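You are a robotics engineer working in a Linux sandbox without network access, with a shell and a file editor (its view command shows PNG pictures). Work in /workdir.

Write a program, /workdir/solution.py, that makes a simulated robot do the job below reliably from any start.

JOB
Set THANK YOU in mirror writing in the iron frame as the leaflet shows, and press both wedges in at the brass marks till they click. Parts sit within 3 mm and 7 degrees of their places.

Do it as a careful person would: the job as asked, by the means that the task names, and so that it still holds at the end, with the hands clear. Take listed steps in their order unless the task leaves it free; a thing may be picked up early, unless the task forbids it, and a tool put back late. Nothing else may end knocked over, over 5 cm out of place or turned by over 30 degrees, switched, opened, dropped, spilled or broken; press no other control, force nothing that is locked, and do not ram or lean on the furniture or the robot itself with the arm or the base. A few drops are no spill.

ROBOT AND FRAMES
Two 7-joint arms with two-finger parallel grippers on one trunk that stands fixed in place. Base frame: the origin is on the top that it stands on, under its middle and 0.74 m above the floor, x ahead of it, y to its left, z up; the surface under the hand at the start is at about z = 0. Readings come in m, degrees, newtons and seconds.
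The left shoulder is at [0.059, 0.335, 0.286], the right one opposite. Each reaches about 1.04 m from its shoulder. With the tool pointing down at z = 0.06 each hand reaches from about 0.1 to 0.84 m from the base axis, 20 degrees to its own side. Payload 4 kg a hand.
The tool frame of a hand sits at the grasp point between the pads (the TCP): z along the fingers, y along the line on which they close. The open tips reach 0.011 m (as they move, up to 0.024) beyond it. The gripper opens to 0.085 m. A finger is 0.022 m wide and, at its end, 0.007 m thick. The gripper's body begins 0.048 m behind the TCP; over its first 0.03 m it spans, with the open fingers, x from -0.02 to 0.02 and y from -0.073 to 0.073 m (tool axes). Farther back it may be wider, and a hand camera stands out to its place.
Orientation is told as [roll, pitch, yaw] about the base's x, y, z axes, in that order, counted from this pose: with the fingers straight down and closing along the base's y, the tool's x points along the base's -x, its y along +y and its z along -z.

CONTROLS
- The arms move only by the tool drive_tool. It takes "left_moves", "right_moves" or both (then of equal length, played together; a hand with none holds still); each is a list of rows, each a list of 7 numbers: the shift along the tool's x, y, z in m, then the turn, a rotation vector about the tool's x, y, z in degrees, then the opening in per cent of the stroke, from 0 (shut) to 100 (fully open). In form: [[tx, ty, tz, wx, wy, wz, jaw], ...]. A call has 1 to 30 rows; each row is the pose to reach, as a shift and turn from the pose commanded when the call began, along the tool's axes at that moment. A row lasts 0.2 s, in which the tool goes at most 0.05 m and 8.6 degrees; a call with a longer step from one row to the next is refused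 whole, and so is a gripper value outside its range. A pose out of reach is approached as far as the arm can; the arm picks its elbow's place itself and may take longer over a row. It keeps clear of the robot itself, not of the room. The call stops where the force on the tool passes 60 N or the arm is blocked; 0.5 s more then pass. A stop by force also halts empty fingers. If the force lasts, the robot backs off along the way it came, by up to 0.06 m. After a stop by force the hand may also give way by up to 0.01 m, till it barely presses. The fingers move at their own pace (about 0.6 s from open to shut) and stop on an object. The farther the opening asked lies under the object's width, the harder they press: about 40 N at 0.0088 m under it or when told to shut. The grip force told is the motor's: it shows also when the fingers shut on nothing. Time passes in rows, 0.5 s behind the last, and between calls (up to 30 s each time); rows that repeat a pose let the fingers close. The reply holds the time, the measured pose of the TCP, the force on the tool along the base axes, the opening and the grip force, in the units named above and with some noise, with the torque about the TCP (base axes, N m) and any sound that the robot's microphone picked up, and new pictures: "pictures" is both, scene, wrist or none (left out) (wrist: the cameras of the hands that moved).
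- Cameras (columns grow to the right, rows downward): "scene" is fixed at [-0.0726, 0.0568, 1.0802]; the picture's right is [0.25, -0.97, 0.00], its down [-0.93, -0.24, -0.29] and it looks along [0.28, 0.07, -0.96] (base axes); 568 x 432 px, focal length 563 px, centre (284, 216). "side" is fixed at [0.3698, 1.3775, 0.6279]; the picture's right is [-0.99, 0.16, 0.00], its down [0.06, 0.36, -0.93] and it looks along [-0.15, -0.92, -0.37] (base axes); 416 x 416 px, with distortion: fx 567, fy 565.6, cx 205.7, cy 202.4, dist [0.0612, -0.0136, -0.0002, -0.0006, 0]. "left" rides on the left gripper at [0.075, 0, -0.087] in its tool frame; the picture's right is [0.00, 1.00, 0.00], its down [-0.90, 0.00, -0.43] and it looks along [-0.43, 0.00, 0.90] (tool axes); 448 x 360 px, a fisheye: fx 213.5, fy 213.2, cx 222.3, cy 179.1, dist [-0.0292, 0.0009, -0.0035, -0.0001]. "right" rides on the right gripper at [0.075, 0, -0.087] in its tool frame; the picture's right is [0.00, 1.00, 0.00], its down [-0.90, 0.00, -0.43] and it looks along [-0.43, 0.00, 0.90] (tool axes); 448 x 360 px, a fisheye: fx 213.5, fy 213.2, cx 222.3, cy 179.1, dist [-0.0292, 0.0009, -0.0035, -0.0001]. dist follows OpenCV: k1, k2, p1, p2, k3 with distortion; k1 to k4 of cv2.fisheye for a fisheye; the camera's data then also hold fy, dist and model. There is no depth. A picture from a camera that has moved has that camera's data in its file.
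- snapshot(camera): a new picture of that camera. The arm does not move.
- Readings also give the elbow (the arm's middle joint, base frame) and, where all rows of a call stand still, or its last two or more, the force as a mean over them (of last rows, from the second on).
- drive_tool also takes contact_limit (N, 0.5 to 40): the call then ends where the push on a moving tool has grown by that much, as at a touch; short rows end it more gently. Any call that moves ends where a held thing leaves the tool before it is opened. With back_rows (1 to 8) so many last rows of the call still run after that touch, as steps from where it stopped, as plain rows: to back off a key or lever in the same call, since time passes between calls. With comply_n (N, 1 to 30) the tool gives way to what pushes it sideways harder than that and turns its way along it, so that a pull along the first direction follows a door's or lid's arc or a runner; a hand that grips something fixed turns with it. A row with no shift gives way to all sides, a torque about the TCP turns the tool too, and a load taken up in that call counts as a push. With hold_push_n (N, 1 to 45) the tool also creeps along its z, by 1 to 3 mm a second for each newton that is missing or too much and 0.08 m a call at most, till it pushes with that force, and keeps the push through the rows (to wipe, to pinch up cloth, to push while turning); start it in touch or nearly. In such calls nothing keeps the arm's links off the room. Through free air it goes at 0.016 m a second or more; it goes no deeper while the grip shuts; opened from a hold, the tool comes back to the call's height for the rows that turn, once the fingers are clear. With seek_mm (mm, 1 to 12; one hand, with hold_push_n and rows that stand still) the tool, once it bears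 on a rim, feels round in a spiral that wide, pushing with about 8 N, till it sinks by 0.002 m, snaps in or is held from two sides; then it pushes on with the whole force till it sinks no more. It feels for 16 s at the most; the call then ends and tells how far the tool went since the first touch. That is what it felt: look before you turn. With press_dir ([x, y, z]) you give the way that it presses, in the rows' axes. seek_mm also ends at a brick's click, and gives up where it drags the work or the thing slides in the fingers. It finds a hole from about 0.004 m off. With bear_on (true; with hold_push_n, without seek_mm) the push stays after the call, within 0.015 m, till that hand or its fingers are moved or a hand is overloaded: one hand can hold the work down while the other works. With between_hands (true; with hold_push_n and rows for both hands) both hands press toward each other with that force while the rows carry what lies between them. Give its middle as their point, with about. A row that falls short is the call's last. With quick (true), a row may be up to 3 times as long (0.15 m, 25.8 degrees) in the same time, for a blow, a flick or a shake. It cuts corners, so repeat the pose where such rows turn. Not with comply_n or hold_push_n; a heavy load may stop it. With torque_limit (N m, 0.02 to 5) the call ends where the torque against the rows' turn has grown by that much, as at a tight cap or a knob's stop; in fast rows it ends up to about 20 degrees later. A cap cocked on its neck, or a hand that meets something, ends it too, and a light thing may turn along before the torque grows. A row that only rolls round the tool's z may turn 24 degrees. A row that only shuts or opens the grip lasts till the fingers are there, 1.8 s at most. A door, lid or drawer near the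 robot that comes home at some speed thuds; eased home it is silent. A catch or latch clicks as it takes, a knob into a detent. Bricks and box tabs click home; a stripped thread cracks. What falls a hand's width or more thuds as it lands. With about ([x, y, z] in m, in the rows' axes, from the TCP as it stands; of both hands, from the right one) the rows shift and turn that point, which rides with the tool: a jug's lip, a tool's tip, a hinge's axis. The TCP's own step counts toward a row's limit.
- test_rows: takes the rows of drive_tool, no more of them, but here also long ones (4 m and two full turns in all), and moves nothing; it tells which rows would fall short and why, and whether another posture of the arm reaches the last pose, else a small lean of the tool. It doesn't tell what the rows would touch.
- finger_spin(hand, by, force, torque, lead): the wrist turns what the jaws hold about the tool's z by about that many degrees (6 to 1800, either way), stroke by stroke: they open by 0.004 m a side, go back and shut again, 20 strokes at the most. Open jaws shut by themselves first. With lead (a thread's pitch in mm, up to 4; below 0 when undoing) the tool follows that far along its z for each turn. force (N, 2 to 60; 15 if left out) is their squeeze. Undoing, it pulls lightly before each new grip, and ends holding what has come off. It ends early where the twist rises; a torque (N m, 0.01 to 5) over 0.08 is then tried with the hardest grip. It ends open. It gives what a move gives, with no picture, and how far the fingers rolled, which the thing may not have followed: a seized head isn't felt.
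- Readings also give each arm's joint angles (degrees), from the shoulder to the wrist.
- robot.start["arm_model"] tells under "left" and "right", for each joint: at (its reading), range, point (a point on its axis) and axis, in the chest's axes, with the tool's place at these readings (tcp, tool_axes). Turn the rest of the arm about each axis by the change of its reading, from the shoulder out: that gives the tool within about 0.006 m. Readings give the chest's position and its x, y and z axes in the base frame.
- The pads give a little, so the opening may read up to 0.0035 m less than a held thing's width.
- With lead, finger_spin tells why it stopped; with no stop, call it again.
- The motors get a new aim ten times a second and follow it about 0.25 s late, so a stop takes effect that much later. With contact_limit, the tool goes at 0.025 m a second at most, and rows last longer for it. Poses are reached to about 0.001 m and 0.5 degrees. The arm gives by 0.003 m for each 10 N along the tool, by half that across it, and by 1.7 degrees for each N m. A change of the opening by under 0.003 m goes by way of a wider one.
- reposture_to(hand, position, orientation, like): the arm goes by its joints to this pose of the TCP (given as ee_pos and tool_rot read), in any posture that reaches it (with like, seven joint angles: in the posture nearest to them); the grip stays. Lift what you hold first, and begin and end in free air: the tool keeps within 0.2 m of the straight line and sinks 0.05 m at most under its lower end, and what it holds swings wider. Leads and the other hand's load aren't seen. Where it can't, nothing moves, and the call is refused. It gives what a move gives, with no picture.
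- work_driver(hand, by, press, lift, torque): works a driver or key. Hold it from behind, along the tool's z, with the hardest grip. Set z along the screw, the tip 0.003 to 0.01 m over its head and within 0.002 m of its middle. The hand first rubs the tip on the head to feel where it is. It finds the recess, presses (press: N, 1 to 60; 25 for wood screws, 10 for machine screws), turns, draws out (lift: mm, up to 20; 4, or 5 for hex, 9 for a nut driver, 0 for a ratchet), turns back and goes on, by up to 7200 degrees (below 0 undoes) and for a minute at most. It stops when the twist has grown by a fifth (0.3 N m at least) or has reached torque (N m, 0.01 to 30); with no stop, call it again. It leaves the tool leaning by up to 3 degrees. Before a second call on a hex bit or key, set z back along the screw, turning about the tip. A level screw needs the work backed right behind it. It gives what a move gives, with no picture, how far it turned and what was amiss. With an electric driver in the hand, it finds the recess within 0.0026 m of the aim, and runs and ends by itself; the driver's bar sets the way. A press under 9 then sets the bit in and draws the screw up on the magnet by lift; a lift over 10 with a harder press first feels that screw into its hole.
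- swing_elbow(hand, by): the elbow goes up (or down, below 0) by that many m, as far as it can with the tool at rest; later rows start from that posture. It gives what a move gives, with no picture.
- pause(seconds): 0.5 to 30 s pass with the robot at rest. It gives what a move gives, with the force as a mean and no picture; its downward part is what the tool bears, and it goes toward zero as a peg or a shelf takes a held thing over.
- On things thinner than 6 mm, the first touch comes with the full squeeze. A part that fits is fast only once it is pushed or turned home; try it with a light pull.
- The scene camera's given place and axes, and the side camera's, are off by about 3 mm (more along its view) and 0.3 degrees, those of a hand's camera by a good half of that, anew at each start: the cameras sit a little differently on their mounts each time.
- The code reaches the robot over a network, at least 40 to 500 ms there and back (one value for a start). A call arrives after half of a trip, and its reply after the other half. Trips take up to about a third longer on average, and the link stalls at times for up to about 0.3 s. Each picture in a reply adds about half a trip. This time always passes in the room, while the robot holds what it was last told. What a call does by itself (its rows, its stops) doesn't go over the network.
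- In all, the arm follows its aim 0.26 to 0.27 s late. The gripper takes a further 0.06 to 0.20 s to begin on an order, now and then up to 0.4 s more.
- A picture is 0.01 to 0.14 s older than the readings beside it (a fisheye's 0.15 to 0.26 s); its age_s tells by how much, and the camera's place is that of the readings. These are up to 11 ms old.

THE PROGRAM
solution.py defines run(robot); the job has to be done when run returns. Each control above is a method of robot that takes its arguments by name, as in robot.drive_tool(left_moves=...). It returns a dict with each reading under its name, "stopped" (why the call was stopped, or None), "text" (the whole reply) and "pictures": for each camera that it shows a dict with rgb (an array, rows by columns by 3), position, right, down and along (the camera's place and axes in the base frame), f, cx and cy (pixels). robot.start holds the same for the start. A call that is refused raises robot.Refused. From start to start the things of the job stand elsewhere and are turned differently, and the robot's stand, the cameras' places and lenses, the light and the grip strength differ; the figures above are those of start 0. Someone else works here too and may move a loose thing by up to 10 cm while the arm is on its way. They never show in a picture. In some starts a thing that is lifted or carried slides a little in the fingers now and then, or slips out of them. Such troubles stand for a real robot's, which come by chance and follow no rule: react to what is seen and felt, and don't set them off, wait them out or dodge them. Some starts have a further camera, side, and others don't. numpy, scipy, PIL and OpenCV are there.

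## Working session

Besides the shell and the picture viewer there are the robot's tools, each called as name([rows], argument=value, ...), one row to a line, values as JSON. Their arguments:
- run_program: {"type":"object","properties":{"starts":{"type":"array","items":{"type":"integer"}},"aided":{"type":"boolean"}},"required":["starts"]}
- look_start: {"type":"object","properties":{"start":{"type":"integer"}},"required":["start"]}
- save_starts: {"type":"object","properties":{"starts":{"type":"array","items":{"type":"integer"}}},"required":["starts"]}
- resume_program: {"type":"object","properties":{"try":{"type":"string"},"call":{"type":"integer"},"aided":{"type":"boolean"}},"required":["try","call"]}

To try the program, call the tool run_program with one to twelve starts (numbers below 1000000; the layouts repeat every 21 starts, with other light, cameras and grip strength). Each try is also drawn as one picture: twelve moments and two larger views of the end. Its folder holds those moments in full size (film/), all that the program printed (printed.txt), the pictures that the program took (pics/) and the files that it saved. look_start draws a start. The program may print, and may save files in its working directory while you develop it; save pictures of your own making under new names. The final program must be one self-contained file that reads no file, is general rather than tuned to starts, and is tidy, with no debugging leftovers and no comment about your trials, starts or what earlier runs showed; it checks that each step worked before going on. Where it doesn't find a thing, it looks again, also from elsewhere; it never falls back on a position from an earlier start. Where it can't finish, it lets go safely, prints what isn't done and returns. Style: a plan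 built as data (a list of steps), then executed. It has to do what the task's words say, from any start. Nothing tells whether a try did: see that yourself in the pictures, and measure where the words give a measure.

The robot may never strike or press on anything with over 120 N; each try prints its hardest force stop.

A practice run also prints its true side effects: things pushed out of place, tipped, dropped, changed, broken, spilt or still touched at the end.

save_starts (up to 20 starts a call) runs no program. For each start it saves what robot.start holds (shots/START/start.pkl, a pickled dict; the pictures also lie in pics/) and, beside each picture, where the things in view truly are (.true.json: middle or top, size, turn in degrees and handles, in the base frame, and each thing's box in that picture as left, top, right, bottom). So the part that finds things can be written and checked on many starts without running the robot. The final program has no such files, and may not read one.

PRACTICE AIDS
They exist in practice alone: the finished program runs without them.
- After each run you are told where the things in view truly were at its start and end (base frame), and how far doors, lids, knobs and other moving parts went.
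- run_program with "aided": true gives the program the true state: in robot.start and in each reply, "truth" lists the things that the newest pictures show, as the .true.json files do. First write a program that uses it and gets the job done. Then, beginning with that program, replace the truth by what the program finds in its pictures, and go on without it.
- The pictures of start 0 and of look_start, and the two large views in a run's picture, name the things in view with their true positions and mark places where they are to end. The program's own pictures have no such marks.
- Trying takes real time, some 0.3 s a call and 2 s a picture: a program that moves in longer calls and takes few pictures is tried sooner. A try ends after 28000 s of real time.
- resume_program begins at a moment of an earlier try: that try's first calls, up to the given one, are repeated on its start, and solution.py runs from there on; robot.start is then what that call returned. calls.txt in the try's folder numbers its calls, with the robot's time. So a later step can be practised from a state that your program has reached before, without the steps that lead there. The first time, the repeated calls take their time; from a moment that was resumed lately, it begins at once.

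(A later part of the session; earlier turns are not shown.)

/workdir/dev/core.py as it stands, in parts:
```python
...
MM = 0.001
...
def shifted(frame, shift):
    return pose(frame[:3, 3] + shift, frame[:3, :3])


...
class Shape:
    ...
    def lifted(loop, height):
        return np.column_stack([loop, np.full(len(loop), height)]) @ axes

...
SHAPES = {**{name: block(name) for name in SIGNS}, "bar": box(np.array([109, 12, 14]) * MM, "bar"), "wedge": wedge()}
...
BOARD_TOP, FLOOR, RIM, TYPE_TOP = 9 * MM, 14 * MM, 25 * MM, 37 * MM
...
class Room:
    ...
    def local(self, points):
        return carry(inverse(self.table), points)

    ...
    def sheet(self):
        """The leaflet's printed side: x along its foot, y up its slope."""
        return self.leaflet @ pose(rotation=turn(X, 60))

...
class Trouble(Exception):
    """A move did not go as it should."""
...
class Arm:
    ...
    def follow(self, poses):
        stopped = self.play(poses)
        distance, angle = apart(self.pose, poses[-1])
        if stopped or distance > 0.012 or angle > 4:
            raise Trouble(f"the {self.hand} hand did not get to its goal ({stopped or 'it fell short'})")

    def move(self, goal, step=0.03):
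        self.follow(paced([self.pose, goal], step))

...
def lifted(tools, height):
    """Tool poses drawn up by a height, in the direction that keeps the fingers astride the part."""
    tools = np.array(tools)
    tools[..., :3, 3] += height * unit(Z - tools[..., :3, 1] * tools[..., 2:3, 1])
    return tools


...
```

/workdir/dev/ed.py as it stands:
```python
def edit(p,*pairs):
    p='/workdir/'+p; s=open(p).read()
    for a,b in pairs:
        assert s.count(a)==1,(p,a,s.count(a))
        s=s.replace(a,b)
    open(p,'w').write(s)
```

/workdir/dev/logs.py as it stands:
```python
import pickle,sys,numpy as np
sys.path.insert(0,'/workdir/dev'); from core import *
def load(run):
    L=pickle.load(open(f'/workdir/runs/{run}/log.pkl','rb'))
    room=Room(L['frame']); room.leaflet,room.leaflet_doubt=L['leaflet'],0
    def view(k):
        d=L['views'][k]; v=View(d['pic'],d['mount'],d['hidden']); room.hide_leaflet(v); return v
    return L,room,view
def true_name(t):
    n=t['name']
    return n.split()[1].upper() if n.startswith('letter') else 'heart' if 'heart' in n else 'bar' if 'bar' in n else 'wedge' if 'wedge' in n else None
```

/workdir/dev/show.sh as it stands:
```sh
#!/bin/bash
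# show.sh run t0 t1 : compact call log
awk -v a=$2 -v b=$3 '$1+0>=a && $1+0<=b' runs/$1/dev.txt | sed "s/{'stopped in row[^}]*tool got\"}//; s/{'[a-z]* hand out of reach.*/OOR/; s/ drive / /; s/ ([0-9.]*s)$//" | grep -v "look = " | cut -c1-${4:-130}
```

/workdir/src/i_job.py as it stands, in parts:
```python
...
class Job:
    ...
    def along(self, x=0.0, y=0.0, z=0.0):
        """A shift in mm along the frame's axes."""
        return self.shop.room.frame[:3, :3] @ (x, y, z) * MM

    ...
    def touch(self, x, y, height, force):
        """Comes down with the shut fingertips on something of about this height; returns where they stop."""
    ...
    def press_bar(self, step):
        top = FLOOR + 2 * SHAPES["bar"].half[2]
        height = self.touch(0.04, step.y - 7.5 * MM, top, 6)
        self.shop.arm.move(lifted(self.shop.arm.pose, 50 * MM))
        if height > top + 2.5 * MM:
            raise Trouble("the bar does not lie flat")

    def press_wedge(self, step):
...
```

View /workdir/view/a.png

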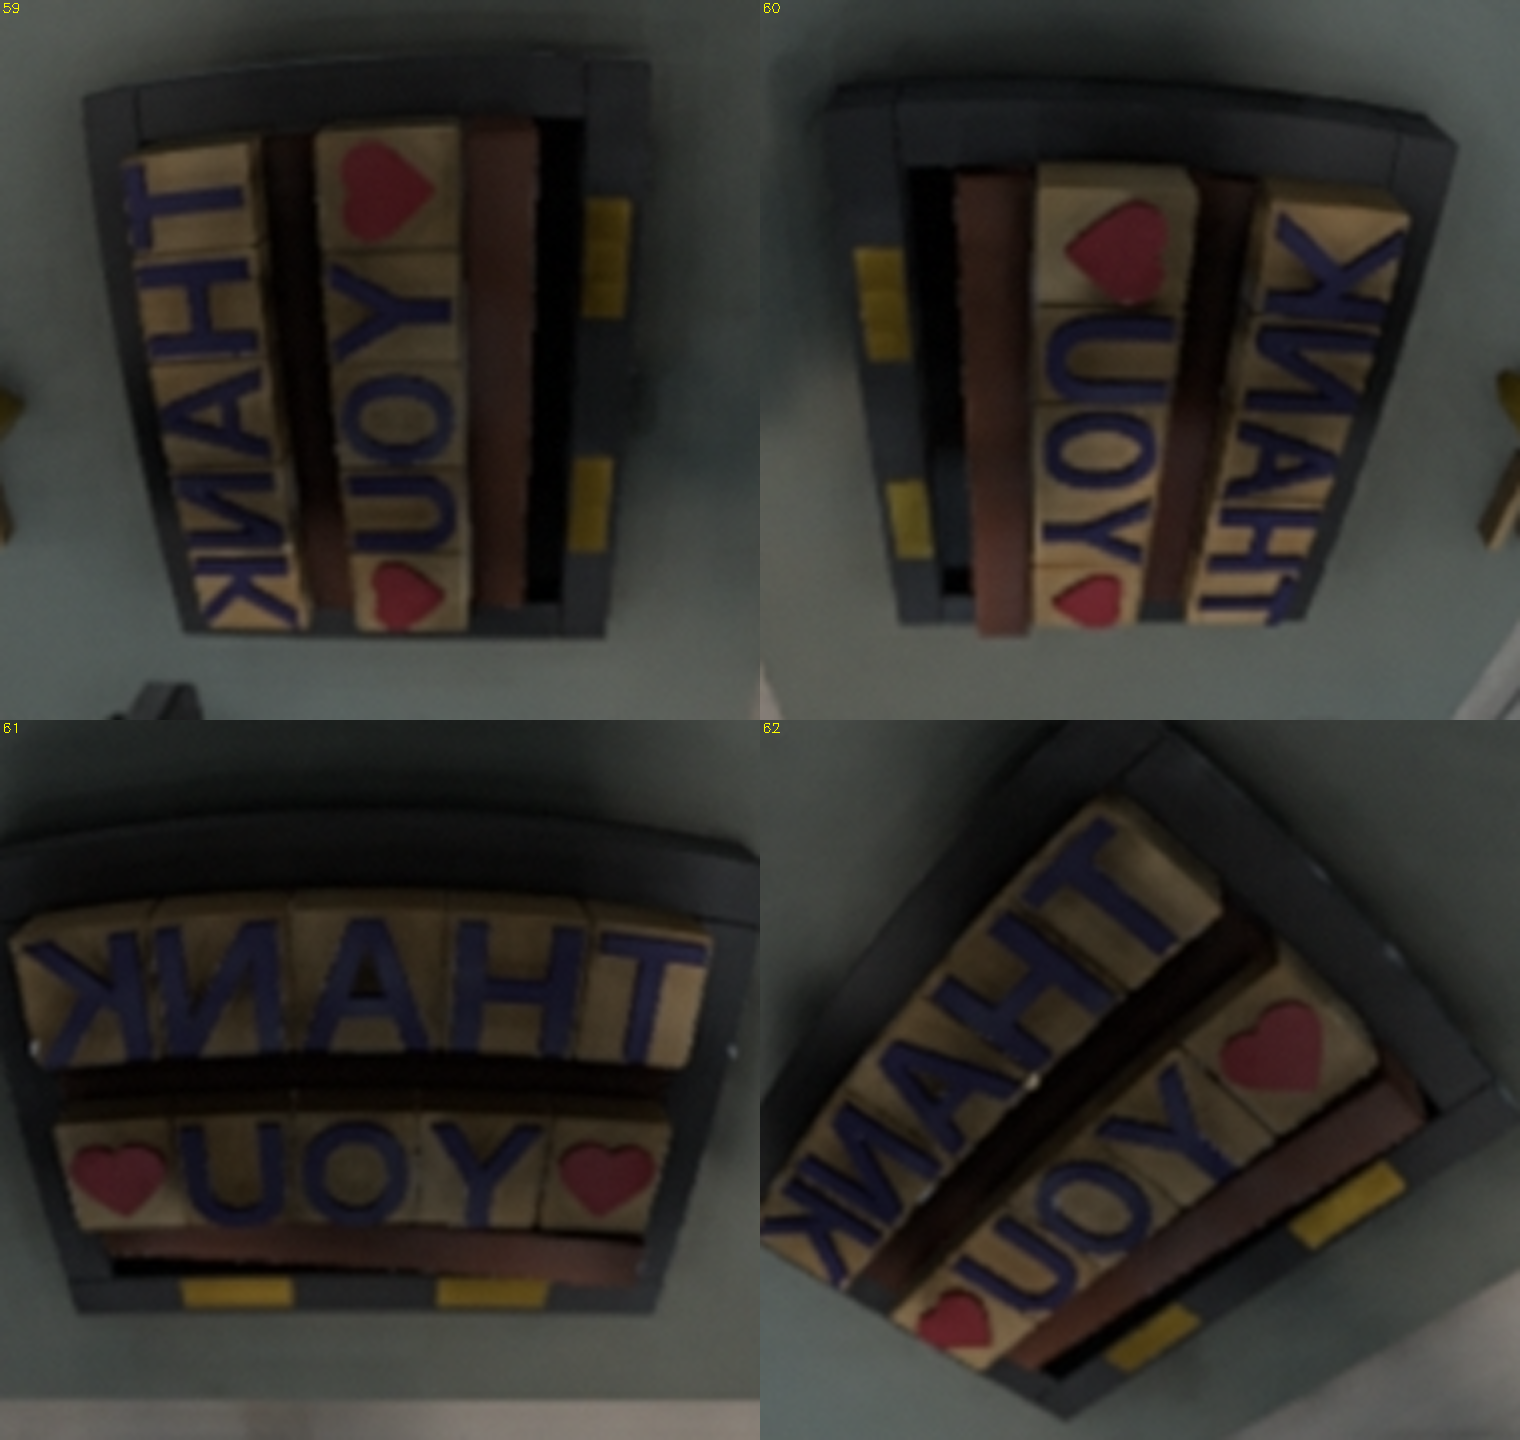

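```bash
cd /workdir && grep -B1 "c2.0" runs/012_start35/dev.txt | sed "s/{'stopped in row[^}]*tool got\"}//; s/ drive / /" | grep -v '^--' | cut -c1-100 | head -90; grep -n "#350\|#349" runs/012_start35/dev.txt | cut -c1-600; sed -n 349,352p runs/012_start35/calls.txt | cut -c1-400
```

```text
 151.3     #70 r n9 c3 [-38.4, 26.9, 54.6] w25.1 F[0.1, 0.1, -0.6]  
 153.6     #71 r n9 c2.0 [-38.2, 29.5, 54.6] w25.1 F[-0.1, -0.6, -1.0] TOUCH 7  
 156.1     #72 r n12 c2.0 [-41.7, 29.7, 54.4] w25.1 F[1.1, -0.3, 0.7] TOUCH 9  
 187.7     #91 r n9 c3 [-12.4, 27.5, 52.3] w24.8 F[0.4, 0.3, -0.4]  
 190.0     #92 r n9 c2.0 [-12.7, 29.5, 52.5] w24.8 F[-0.5, 0.2, 0.8] TOUCH 7  
 193.1     #93 r n15 c2.0 [-18.0, 29.4, 52.4] w24.8 F[1.1, -0.5, -0.2] TOUCH 11 
 231.7     #114 l n9 c3 [9.3, 26.7, 52.7] w24.8 F[0.1, 0.4, 0.1]  
 234.0     #115 l n9 c2.0 [8.9, 29.3, 52.9] w24.8 F[-0.4, -1.5, 0.7] TOUCH 7  
 237.2     #116 l n12 c2.0 [3.7, 29.4, 52.7] w24.8 F[1.6, -0.2, -1.2] TOUCH 12 
 268.9     #136 l n9 c3 [31.7, 27.7, 52.9] w24.8 F[0.0, 0.0, 0.7]  
 271.3     #137 l n10 c2.0 [31.2, 29.4, 53.7] w24.8 F[-0.0, -0.8, -0.3] TOUCH 8  
 274.3     #138 l n12 c2.0 [25.9, 29.1, 53.0] w24.8 F[1.8, 0.3, 0.1] TOUCH 11 
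 304.1     #157 l n5 c3 [53.2, 28.5, 65.2] w24.6 F[-0.6, 0.4, 0.1]  
 307.3     #158 l n15 c2.0 [47.4, 28.3, 65.4] w24.6 F[2.1, 0.8, 0.3] TOUCH 12 
 313.6     #161 l n2 c [47.4, 28.0, 50.0] w24.6 F[0.1, 0.4, 5.0]  
 315.4     #162 l n6 c2.0 [47.4, 28.1, 50.1] w24.6 F[0.6, 0.2, 2.0] TOUCH 5  
 344.2     #180 l n6 c3 [42.6, 5.4, 61.9] w11.9 F[-0.1, 0.9, 0.1]  
 347.4     #181 l n13 c2.0 [41.9, 11.0, 62.5] w11.9 F[0.3, -0.0, 0.1] TOUCH 12 
 349.8     #182 l n13 c2.0 [39.8, 11.0, 62.8] w11.9 F[0.6, -0.0, -0.5] TOUCH 8  
 390.1     #205 l n9 c3 [-34.0, -11.4, 58.1] w24.8 F[0.0, 0.4, 0.4]  
 393.0     #206 l n12 c2.0 [-34.7, -7.1, 58.1] w24.8 F[-0.2, -0.8, 1.3] TOUCH 10 
 396.2     #207 l n13 c2.0 [-40.5, -7.8, 58.4] w24.8 F[-0.0, -0.1, 0.6] TOUCH 12 
 441.1     #229 r n9 c3 [-15.4, -10.7, 56.4] w24.6 F[-0.6, 0.4, 0.9]  
 443.6     #230 r n11 c2.0 [-15.4, -7.2, 56.6] w24.6 F[0.4, -0.8, 0.1] TOUCH 8  
 446.6     #231 r n12 c2.0 [-20.5, -7.2, 56.4] w24.6 F[0.4, -0.2, -1.1] TOUCH 11 
 480.6     #250 r n9 c3 [6.3, -10.9, 57.2] w24.8 F[-0.6, 0.1, 0.2]  
 483.2     #251 r n11 c2.0 [5.5, -7.7, 56.7] w24.8 F[0.8, -0.6, -0.7] TOUCH 9  
 486.1     #252 r n12 c2.0 [0.6, -8.1, 57.6] w24.8 F[1.0, -0.4, -0.9] TOUCH 10 
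 574.8     #303 r n9 c3 [29.7, -11.2, 56.4] w24.9 F[0.1, -0.2, -0.2]  
 577.3     #304 r n11 c2.0 [28.4, -7.0, 55.9] w24.9 F[-0.4, 0.1, -0.2] TOUCH 8  
 580.8     #305 r n12 c2.0 [22.5, -7.1, 56.5] w24.9 F[1.3, -0.4, -0.4] TOUCH 12 
 614.0     #324 r n5 c3 [52.0, -8.4, 69.5] w25.4 F[1.3, -0.0, -0.4]  
 617.1     #325 r n15 c2.0 [46.6, -8.9, 69.6] w25.4 F[1.7, 0.4, 0.4] TOUCH 12 
 623.3     #328 r n2 c [47.4, -9.4, 55.9] w25.4 F[1.0, 0.4, -0.5]  
 625.2     #329 r n6 c2.0 [47.3, -6.9, 55.7] w25.4 F[-0.3, -1.8, 0.4] TOUCH 5  
 658.1     #348 r n6 c3 [42.7, -31.2, 61.2] w12.0 F[-0.6, 0.6, 0.2]  
 661.4     #349 r n13 c2.0 [42.3, -25.7, 61.5] w12.0 F[-0.1, -1.0, -0.3] TOUCH 12 
 663.5     #350 r n13 c2.0 [39.6, -25.5, 61.6] w12.0 F[-1.2, -0.6, -0.3] TOUCH 6  
433: 661.4     #349 drive r n13 c2.0 [42.3, -25.7, 61.5] w12.0 F[-0.1, -1.0, -0.3] TOUCH 12 {'stopped in row 12 (right hand)': "the force on the tool changed by as much as was asked; the commanded pose now lies on the row's line, as far along as the tool got"}
434: 663.5     #350 drive r n13 c2.0 [39.6, -25.5, 61.6] w12.0 F[-1.2, -0.6, -0.3] TOUCH 6  {'stopped in row 6 (right hand)': "the force on the tool changed by as much as was asked; the commanded pose now lies on the row's line, as far along as the tool got"}
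349 661.4 s drive_tool
350 663.5 s drive_tool
351 664.9 s drive_tool
352 666.8 s drive_tool
```

```bash
cd /workdir && cat dev/ed.py && python - <<'E'
import sys; sys.path.insert(0,'dev')
from ed import edit
edit('src/i_job.py',('''        top = FLOOR + 2 * SHAPES["bar"].half[2]
        height = self.touch(0.04, step.y - 7.5 * MM, top, 6)
        self.shop.arm.move(lifted(self.shop.arm.pose, 50 * MM))
        if height > top + 2.5 * MM:
            raise Trouble("the bar does not lie flat")
''','''        """Presses the bar's right end down, and strokes it off the rim if it has caught there."""
        top = FLOOR + 2 * SHAPES["bar"].half[2]
        for push in (2.5, 3.5, 4.5, 0):
            height, arm = self.touch(0.04, step.y - 7.5 * MM, top, 6), self.shop.arm
            if height < top + 2.5 * MM:
                return arm.move(lifted(arm.pose, 50 * MM))
            arm.follow([shifted(arm.pose, self.along(x, 0, -push)) for x in (0, 0, -1, -2, -3, -4, -5)])
            arm.move(lifted(arm.pose, 15 * MM))
        raise Trouble("the bar does not lie flat")
'''))
E
python dev/build.py; cat dev/cfg.json; cat solution.py
echo '{"troubles":3,"cap":1000,"state":"/workdir/runs/012_start35/state_11_334.pkl"}' > dev/cfg.json
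```

```text
def edit(p,*pairs):
    p='/workdir/'+p; s=open(p).read()
    for a,b in pairs:
        assert s.count(a)==1,(p,a,s.count(a))
        s=s.replace(a,b)
    open(p,'w').write(s)
2074 lines
{"troubles":6,"cap":1300}
import sys; sys.path.insert(0,'/workdir/dev')
from trace_ import run
```

resume_program(try="012_start35", call=334, aided=true)

```text
start 35: the program ran to its end; ended at 798 s after 89 calls; force stops 0; side effects: none; picture: runs/013_start35/film.png
truly, at the start (base frame, m): letter t block middle [0.328, 0.061, 0.021], turned -46.0 degrees; letter h block middle [0.265, -0.083, 0.021], turned -152.0 degrees; letter a block middle [0.495, -0.088, 0.021], turned -144.0 degrees; letter n block middle [0.6, -0.367, 0.012], turned 27.0 degrees; letter k block middle [0.252, 0.116, 0.021], turned -19.0 degrees; spacing bar middle [0.19, -0.309, 0.007], turned -155.0 degrees; heart block middle [0.322, -0.279, 0.012], turned 42.0 degrees; letter y block middle [0.461, -0.422, 0.016], turned 160.0 degrees; letter o block middle [0.267, 0.064, 0.021], turned -105.0 degrees; letter u block middle [0.175, 0.086, 0.021], turned 106.0 degrees; heart block middle [0.563, -0.303, 0.021], turned 131.0 degrees; spacing bar middle [0.606, -0.244, 0.016], turned 156.0 degrees; brass wedge middle [0.31, -0.003, 0.023], turned 157.0 degrees; brass wedge middle [0.416, -0.064, 0.023], turned 7.0 degrees; type setting leaflet middle [0.555, 0.043, 0.133], turned -46.0 degrees; letter r block middle [0.473, -0.356, 0.021], turned -45.0 degrees
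truly, at the end (base frame, m): letter t block middle [0.398, -0.146, 0.026], turned -45.0 degrees; letter h block middle [0.383, -0.131, 0.026], turned 135.0 degrees; letter a block middle [0.367, -0.115, 0.026], turned -45.0 degrees; letter n block middle [0.351, -0.099, 0.026], turned -45.0 degrees; letter k block middle [0.336, -0.084, 0.026], turned -45.0 degrees; spacing bar middle [0.353, -0.128, 0.021], turned 135.0 degrees; heart block middle [0.309, -0.11, 0.026], turned -45.0 degrees; letter y block middle [0.355, -0.156, 0.026], turned -45.0 degrees; letter o block middle [0.34, -0.14, 0.026], turned 135.0 degrees; letter u block middle [0.324, -0.125, 0.026], turned -45.0 degrees; heart block middle [0.372, -0.172, 0.026], turned -45.0 degrees; spacing bar middle [0.328, -0.155, 0.021], turned -45.0 degrees; brass wedge middle [0.339, -0.182, 0.028], turned -44.0 degrees; brass wedge middle [0.3, -0.143, 0.028], turned -45.0 degrees
791 not seen in its place: bar at 0, 11 mm
real 134 views 11
```

```bash
cd /workdir && dev/show.sh 013_start35 650 800 200
```

```text
 652.3     #344 r n29 c [42.7, -46.9, 85.1] w12.1 F[-0.1, 0.4, -0.5]  
 653.7   grip [0.0, 0.0, 0.0] [0.0, 0.0, 0.0]
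 653.7   lag = [0.7977 1.556]
 655.6     #347 r n3 c [43.3, -30.6, 80.2] w12.1 F[0.0, 0.4, -0.4]  
 657.6     #348 r n6 c3 [43.0, -30.5, 61.9] w12.1 F[0.4, -0.4, 0.1]  
 660.5     #349 r n13 c2.0 [42.5, -25.6, 61.9] w12.1 F[0.1, -0.1, 0.3] TOUCH 10 
 662.9     #350 r n13 c2.0 [39.7, -25.9, 62.4] w12.1 F[0.9, 0.8, -0.7] TOUCH 8  
 664.4     #351 r n1 c [39.7, -25.9, 62.3] w16.0 F[0.3, 0.3, -0.4]  
 666.2     #352 r n5 c [39.5, -25.9, 80.7] w16.0 F[-0.1, -0.1, 0.6]  
 666.2   let_go = <bar [-0.8, -25.9, 32.3] yaw0.0 t6 m0.00 l0.00>
 667.4     #353 r n1 c [39.5, -26.0, 80.4] w0.0 F[0.8, -0.4, -0.3]  
 669.6     #354 r n7 c [39.9, -33.3, 76.6] w0.0 F[0.2, 0.6, 0.5]  
 672.1     #355 r n8 c6 [39.1, -33.0, 56.3] w0.0 F[-0.1, 0.5, -0.3]  
 674.6     #356 r n11 c6 [39.9, -32.8, 51.8] w0.0 F[0.1, 0.8, 0.7] TOUCH 8  
 674.6   touch 0.04 -0.0333 0.028 6 = 0.02758
 676.3     #357 r n4 c [40.6, -32.2, 102.2] w0.0 F[0.8, -0.6, 0.1]  
 677.9     #358 r n1 c [40.4, -32.3, 101.8] w85.0 F[0.3, -0.1, -0.4]  
 679.2   locate bar v2 [-0.7, -1.0, 0.0] 0.4 [np.float32(0.12)] True frame [0.3, 0.2]
 679.2 > carry_out wedge at -28, -37 mm
 679.2   setting_hold <wedge [-1.0, 100.9, 23.0] yaw52.2 t0 m0.10 l0.75> = <right w9 g6 a[0.0, 0.0, -1.0] p[0.0, 0.0, 29.0] ->[-27.5, -36.7, 28.0]>
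 679.2 > take <wedge [-1.0, 100.9, 23.0] yaw52.2 t0 m0.10 l0.75> <right w9 g6 a[0.0, 0.0, -1.0] p[0.0, 0.0, 29.0] ->[-27.5, -36.7, 28.0]>
 682.4     #361 r n9 c [-1.8, 101.1, 106.8] w85.0 F[0.4, 0.0, 0.2]  
 683.7   refit v3 <wedge [-1.0, 100.8, 23.0] yaw52.4 t0 m0.04 l0.75>
 683.7   read wedge  [3] <wedge [-1.2, 100.8, 23.0] yaw52.3 t0 m0.04 l0.83>
 685.9     #364 r n3 c [-1.4, 100.4, 83.1] w21.0 F[-0.4, 0.6, 0.2]  
 687.9     #365 r n6 c4 [-0.5, 100.1, 58.0] w21.0 F[-0.1, 0.1, 0.1]  
 689.3     #366 r n3 c4 [-1.7, 100.8, 52.0] w21.0 F[-0.8, -0.5, 0.4]  
 690.8     #367 r n1 c [-1.6, 101.1, 52.0] w8.9 F[-1.1, -0.9, -0.7]  
 692.4     #368 r n4 c [-1.5, 100.9, 108.1] w8.9 F[-0.6, 0.7, -0.6]  
 695.0     #369 r n9 c [-27.3, -35.9, 95.1] w8.9 F[0.1, 0.1, -0.5]  
 696.3   grip [0.0, 0.0, 0.0] [0.0, 0.0, 0.0]
 696.3   lag = [0 1.494]
 698.0     #372 r n2 c [-27.7, -38.0, 85.0] w8.9 F[-0.9, -0.6, 0.3]  
 699.9     #373 r n5 c3 [-27.7, -37.4, 72.1] w8.9 F[0.1, 0.8, -0.2]  
 703.1     #374 r n12 c6 [-28.9, -37.1, 57.2] w8.8 F[-0.7, -1.6, 4.1]  {'heard': 'snap'}
 703.1   sink = 0.202
 704.7     #375 r n1 c [-28.9, -37.1, 57.2] w15.5 F[-0.6, 0.6, -0.2]  
 706.5     #376 r n5 c [-29.0, -37.1, 85.4] w15.5 F[-0.4, -0.3, 0.4]  
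 706.5   let_go = <wedge [-28.6, -37.1, 28.2] yaw0.3 t0 m0.00 l0.00>
 708.0     #377 r n1 c [-29.0, -37.0, 85.3] w0.1 F[-0.7, 0.4, 0.6]  
 709.2     #378 r n2 c [-26.5, -36.3, 91.2] w0.1 F[-0.2, -0.5, -0.5]  
 711.7     #379 r n8 c4 [-28.2, -37.8, 69.6] w0.1 F[0.3, 0.4, 0.3]  
 713.8     #380 r n10 c4 [-27.6, -36.3, 66.2] w0.1 F[-0.4, 0.9, 0.1] TOUCH 6  
 713.8   touch -0.0277 -0.037 0.042 4 = 0.04198
 715.5     #381 r n15 c8 [-27.7, -36.2, 66.2] w0.1 F[-0.3, 0.3, 0.7] TOUCH 4  
 717.8     #382 r n15 c15 [-27.7, -36.1, 66.2] w0.1 F[-1.1, 1.4, 1.2] TOUCH 7  
 720.5     #383 r n15 c25 [-27.7, -36.1, 66.2] w0.1 F[-0.8, 0.2, 1.0] TOUCH 10 
 724.6     #384 r n15 c40 [-27.3, -36.7, 65.9] w0.1 F[-0.1, -0.0, 1.5] TOUCH 15 
 726.3     #385 r n4 c [-27.6, -39.1, 115.0] w0.1 F[0.5, 0.2, 0.1]  
 728.0     #386 r n1 c [-27.5, -39.0, 114.7] w85.3 F[-0.8, -0.1, -0.1]  
 729.3   locate wedge v5 [-1.0, 0.1, 0.0] 0.2 [np.float32(0.1)] True frame [-0.5, 0.2]
 729.3 > carry_out wedge at 28, -37 mm
 729.3   setting_hold <wedge [-119.8, 69.1, 23.0] yaw-159.1 t0 m0.06 l1.49> = <right w9 g6 a[0.0, 0.0, -1.0] p[0.0, 0.0, 29.0] ->[27.4, -36.6, 28.0]>
 729.3 > take <wedge [-119.8, 69.1, 23.0] yaw-159.1 t0 m0.06 l1.49> <right w9 g6 a[0.0, 0.0, -1.0] p[0.0, 0.0, 29.0] ->[27.4, -36.6, 28.0]>
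 732.2     #389 r n6 c [-121.6, 70.0, 107.6] w85.3 F[-0.2, 0.5, 0.2]  
 733.5   refit v6 <wedge [-119.7, 69.5, 23.0] yaw-158.9 t0 m0.05 l1.49>
 733.5   read wedge  [6] <wedge [-120.0, 69.4, 23.0] yaw-158.5 t0 m0.05 l0.59>
 736.1     #392 r n3 c [-118.9, 68.8, 83.1] w21.6 F[-0.4, 0.1, -0.5]  
 738.2     #393 r n6 c4 [-119.0, 70.3, 57.4] w21.6 F[0.5, -0.1, 0.2]  
 739.6     #394 r n3 c4 [-119.6, 70.5, 52.6] w21.6 F[-0.6, 0.2, 0.2]  
 741.1     #395 r n1 c [-119.6, 70.4, 52.6] w9.1 F[1.0, 0.1, 0.7]  
 742.7     #396 r n4 c [-120.6, 69.3, 107.6] w9.1 F[1.4, 1.2, -0.5]  
 748.4     #397 r n24 c [27.4, -35.5, 96.8] w8.8 F[0.1, -0.5, -0.9]  
 749.7   grip [0.0, 0.0, 0.0] [0.0, 0.0, 0.0]
 749.7   lag = [0 1.151]
 751.4     #400 r n2 c [27.3, -37.1, 86.5] w8.8 F[-0.1, 0.6, -0.8]  
 753.2     #401 r n5 c3 [27.3, -37.5, 71.7] w8.8 F[0.4, 0.6, -0.3]  
 756.6     #402 r n12 c6 [26.6, -37.4, 57.5] w8.8 F[-0.1, 2.1, -1.4] TOUCH 12 {'heard': 'snap', 'stopped in row 12 (right hand)': "the force on the tool changed by as much as was asked; the commanded 
 756.6   sink = -0.1037
 758.3     #403 r n1 c [26.7, -37.7, 57.8] w15.2 F[0.1, 0.4, -0.3]  
 760.1     #404 r n5 c [25.9, -38.7, 87.9] w15.2 F[-1.2, 0.1, -0.1]  
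 760.1   let_go = <wedge [27.1, -37.4, 27.9] yaw0.2 t0 m0.00 l0.00>
 761.3     #405 r n1 c [25.9, -38.8, 87.6] w0.0 F[0.5, 0.3, 0.5]  
 762.5     #406 r n2 c [27.8, -35.5, 91.3] w0.0 F[-0.1, 0.4, 1.0]  
 765.0     #407 r n8 c4 [27.4, -36.8, 69.5] w0.0 F[-0.3, 0.6, -1.2]  
 767.2     #408 r n10 c4 [27.6, -36.2, 66.0] w0.0 F[-0.2, 0.1, 0.6] TOUCH 7  
 767.2   touch 0.0277 -0.037 0.042 4 = 0.04178
 768.9     #409 r n15 c8 [28.1, -36.2, 65.9] w0.0 F[-0.1, -0.3, 0.8] TOUCH 4  
 771.2     #410 r n15 c15 [27.9, -36.2, 65.9] w0.0 F[0.1, -0.4, 1.4] TOUCH 8  
 774.3     #411 r n15 c25 [28.0, -36.1, 65.9] w0.0 F[-0.4, -0.6, 0.8] TOUCH 11 
 778.5     #412 r n15 c40 [27.7, -36.1, 65.9] w0.0 F[0.6, 0.1, 3.2] TOUCH 15 
 780.1     #413 r n4 c [28.2, -37.2, 115.5] w0.0 F[-0.5, 1.1, 0.9]  
 781.8     #414 r n1 c [28.2, -37.0, 115.1] w85.2 F[0.3, -0.1, -0.1]  
 783.1   locate wedge v8 [0.8, -0.6, 0.0] 0.9 [np.float32(0.07)] True frame [-0.6, 0.5]
 785.7     #417 r n5 c [34.3, -7.8, 118.4] w85.2 F[0.5, -1.3, -0.1]  
 787.0   locate wedge v9 [0.6, -1.0, 0.0] 2.8 [np.float32(0.08)] True frame [-0.5, 0.6]
 787.0   locate wedge v9 [0.1, -1.2, 0.0] 0.2 [np.float32(0.03)] True frame [-0.5, 0.6]
 787.0   locate bar v9 [0.7, -1.3, 0.0] 0.3 [np.float32(0.12)] True frame [-0.5, 0.6]
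 787.0   locate heart v9 [0.8, -0.8, 0.0] 1.5 [np.float32(0.05), np.float32(0.05), np.float32(0.05)] True frame [-0.5, 0.6]
 787.0   locate Y v9 [0.6, -0.3, 0.0] 0.6 [np.float32(0.07), np.float32(0.3), np.float32(0.83)] True frame [-0.5, 0.6]
 787.0   locate O v9 [0.6, -0.5, 0.0] 0.7 [np.float32(0.11), np.float32(0.33), np.float32(0.73)] True frame [-0.5, 0.6]
 787.0   locate U v9 [0.6, -0.9, 0.0] 0.5 [np.float32(0.13), np.float32(0.18), np.float32(0.84)] True frame [-0.5, 0.6]
 787.0   locate heart v9 [0.4, -0.8, 0.0] 0.4 [np.float32(0.03), np.float32(0.09), np.float32(0.15)] True frame [-0.5, 0.6]
 787.0   locate bar v9 [2.2, -0.7, 0.0] 0.3 [np.float32(0.42)] False frame [-0.5, 0.6]
 787.0   locate T v9 [1.7, 0.3, 0.0] 1.3 [np.float32(0.08), np.float32(0.09), np.float32(0.77)] True frame [-0.5, 0.6]
 787.0   locate H v9 [1.4, -0.5, 0.0] 0.6 [np.float32(0.11), np.float32(0.26), np.float32(0.52)] True frame [-0.5, 0.6]
 787.0   locate A v9 [0.9, -0.0, 0.0] 0.2 [np.float32(0.08), np.float32(0.21), np.float32(0.79)] True frame [-0.5, 0.6]
 787.0   locate N v9 [0.3, -0.1, 0.0] 0.4 [np.float32(0.16), np.float32(0.29), np.float32(0.76)] True frame [-0.5, 0.6]
 787.0   locate K v9 [0.4, -0.1, 0.0] 0.2 [np.float32(0.07), np.float32(0.18), np.float32(0.85)] True frame [-0.5, 0.6]
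 790.1     #420 r n2 c [35.0, -10.4, 118.5] w85.2 F[1.0, -0.1, 0.4]  
 791.4   locate bar v10 [2.0, -0.4, 0.0] 0.3 [np.float32(0.4)] False frame [-0.4, 0.3]
 791.4   misplaced = [5]
 791.4 !! not seen in its place: bar at 0, 11 mm
 791.4 > park right
 797.9     #423 r n25 c [251.7, -370.5, 567.5] w85.2 F[0.4, -0.4, 0.0]  
```

View /workdir/runs/013_start35/film.png

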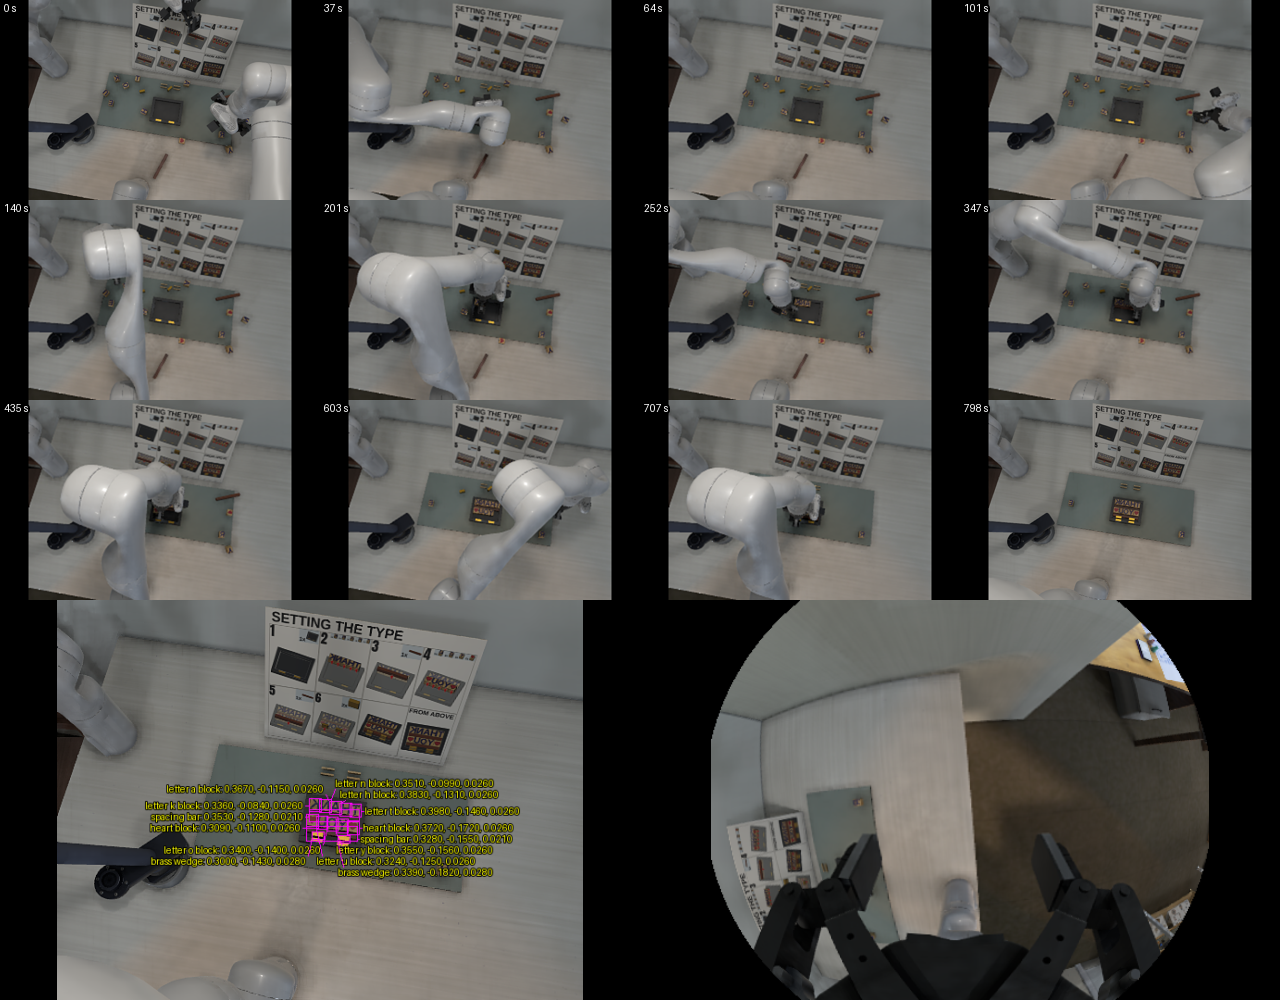

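```bash
cd /workdir
cat > /tmp/a.py <<'E'
import sys; sys.path.insert(0,'/workdir/dev')
from logs import *; from data import sheet
L,room,view=load('013_start35')
V=L['views']
ims=[V[k]['pic']['rgb'][20:280,100:350] for k in (4,5,8,9)]
sheet(ims,2,3,labels=[4,5,8,9])
for k in (2,5,9):
  for t in V[k]['truth']:
    c=t['centre']; l=room.local(np.array(c))*1e3
    if abs(l[0])<70 and abs(l[1])<60: print(k,t['name'],l.round(1),t['yaw'],t['tilt'],t['foot_top_z'],{q:v for q,v in t.items() if q not in('name','box','centre','size','yaw','tilt','foot_top_z')})
E
python /tmp/a.py; grep -n "heard" runs/0*/dev.txt | cut -c1-200
```

```text
2 letter t block [43.8 29.8 26. ] -45.0 0 [0.014, 0.037] {}
2 letter h block [22.5 29.9 26. ] 135.0 0 [0.014, 0.037] {}
2 letter a block [-0.1 29.9 26. ] -45.0 0 [0.014, 0.037] {}
2 letter n block [-22.7  30.   26. ] -45.0 0 [0.014, 0.037] {}
2 letter k block [-44.6  29.3  26. ] -45.0 0 [0.014, 0.037] {}
2 spacing bar [-0.8 10.8 21. ] 135.0 0 [0.014, 0.028] {}
2 heart block [-44.7  -7.5  26. ] -45.0 0 [0.014, 0.037] {}
2 letter y block [20.3 -7.6 26. ] -45.0 0 [0.014, 0.037] {}
2 letter o block [-2.3 -7.6 26. ] 135.0 0 [0.014, 0.037] {}
2 letter u block [-23.5  -7.5  26. ] -45.0 0 [0.014, 0.037] {}
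2 heart block [43.  -7.6 26. ] -45.0 0 [0.014, 0.037] {}
2 spacing bar [ -0.2 -26.6  21. ] -45.0 0 [0.014, 0.028] {}
2 iron type frame [-0.1  0.2 17. ] -45.0 0 [0.009, 0.025] {}
2 type board [-0.1 20.   9. ] -45.0 0 [0.0, 0.018] {}
5 letter t block [43.8 29.8 26. ] -45.0 0 [0.014, 0.037] {}
5 letter h block [22.5 29.9 26. ] 135.0 0 [0.014, 0.037] {}
5 letter a block [-0.1 29.9 26. ] -45.0 0 [0.014, 0.037] {}
5 letter n block [-22.7  30.   26. ] -45.0 0 [0.014, 0.037] {}
5 letter k block [-44.6  29.3  26. ] -45.0 0 [0.014, 0.037] {}
5 spacing bar [-0.8 10.8 21. ] 135.0 0 [0.014, 0.028] {}
5 heart block [-44.7  -7.5  26. ] -45.0 0 [0.014, 0.037] {}
5 letter y block [20.3 -7.6 26. ] -45.0 0 [0.014, 0.037] {}
5 letter o block [-1.6 -6.8 26. ] 135.0 0 [0.014, 0.037] {}
5 letter u block [-23.5  -7.5  26. ] -45.0 0 [0.014, 0.037] {}
5 heart block [43.  -7.6 26. ] -45.0 0 [0.014, 0.037] {}
5 spacing bar [ -0.2 -26.6  21. ] -45.0 0 [0.014, 0.028] {}
5 brass wedge [-27.8 -37.2  28. ] -45.0 0 [0.014, 0.042] {}
5 iron type frame [-0.1  0.2 17. ] -45.0 0 [0.009, 0.025] {}
5 type board [-0.1 20.   9. ] -45.0 0 [0.0, 0.018] {}
9 letter t block [43.8 29.8 26. ] -45.0 0 [0.014, 0.037] {}
9 letter h block [22.5 29.9 26. ] 135.0 0 [0.014, 0.037] {}
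9 letter a block [-0.1 29.9 26. ] -45.0 0 [0.014, 0.037] {}
9 letter n block [-22.7  30.   26. ] -45.0 0 [0.014, 0.037] {}
9 letter k block [-43.9  30.   26. ] -45.0 0 [0.014, 0.037] {}
9 spacing bar [-0.8 10.8 21. ] 135.0 0 [0.014, 0.028] {}
9 heart block [-44.7  -7.5  26. ] -45.0 0 [0.014, 0.037] {}
9 letter y block [20.3 -7.6 26. ] -45.0 0 [0.014, 0.037] {}
9 letter o block [-1.6 -6.8 26. ] 135.0 0 [0.014, 0.037] {}
9 letter u block [-23.5  -7.5  26. ] -45.0 0 [0.014, 0.037] {}
9 heart block [43.7 -6.9 26. ] -45.0 0 [0.014, 0.037] {}
9 spacing bar [  0.5 -25.9  21. ] -45.0 0 [0.014, 0.028] {}
9 brass wedge [ 27.4 -37.3  28. ] -44.0 0 [0.014, 0.042] {}
9 brass wedge [-27.8 -37.2  28. ] -45.0 0 [0.014, 0.042] {}
9 iron type frame [-0.1  0.2 17. ] -45.0 0 [0.009, 0.025] {}
9 type board [-0.1 20.   9. ] -45.0 0 [0.0, 0.018] {}
runs/013_start35/dev.txt:52: 703.1     #374 drive r n12 c6 [-28.9, -37.1, 57.2] w8.8 F[-0.7, -1.6, 4.1]  {'heard': 'snap'}
runs/013_start35/dev.txt:88: 756.6     #402 drive r n12 c6 [26.6, -37.4, 57.5] w8.8 F[-0.1, 2.1, -1.4] TOUCH 12 {'heard': 'snap', 'stopped in row 12 (right hand)': "the force on the tool changed by as
```

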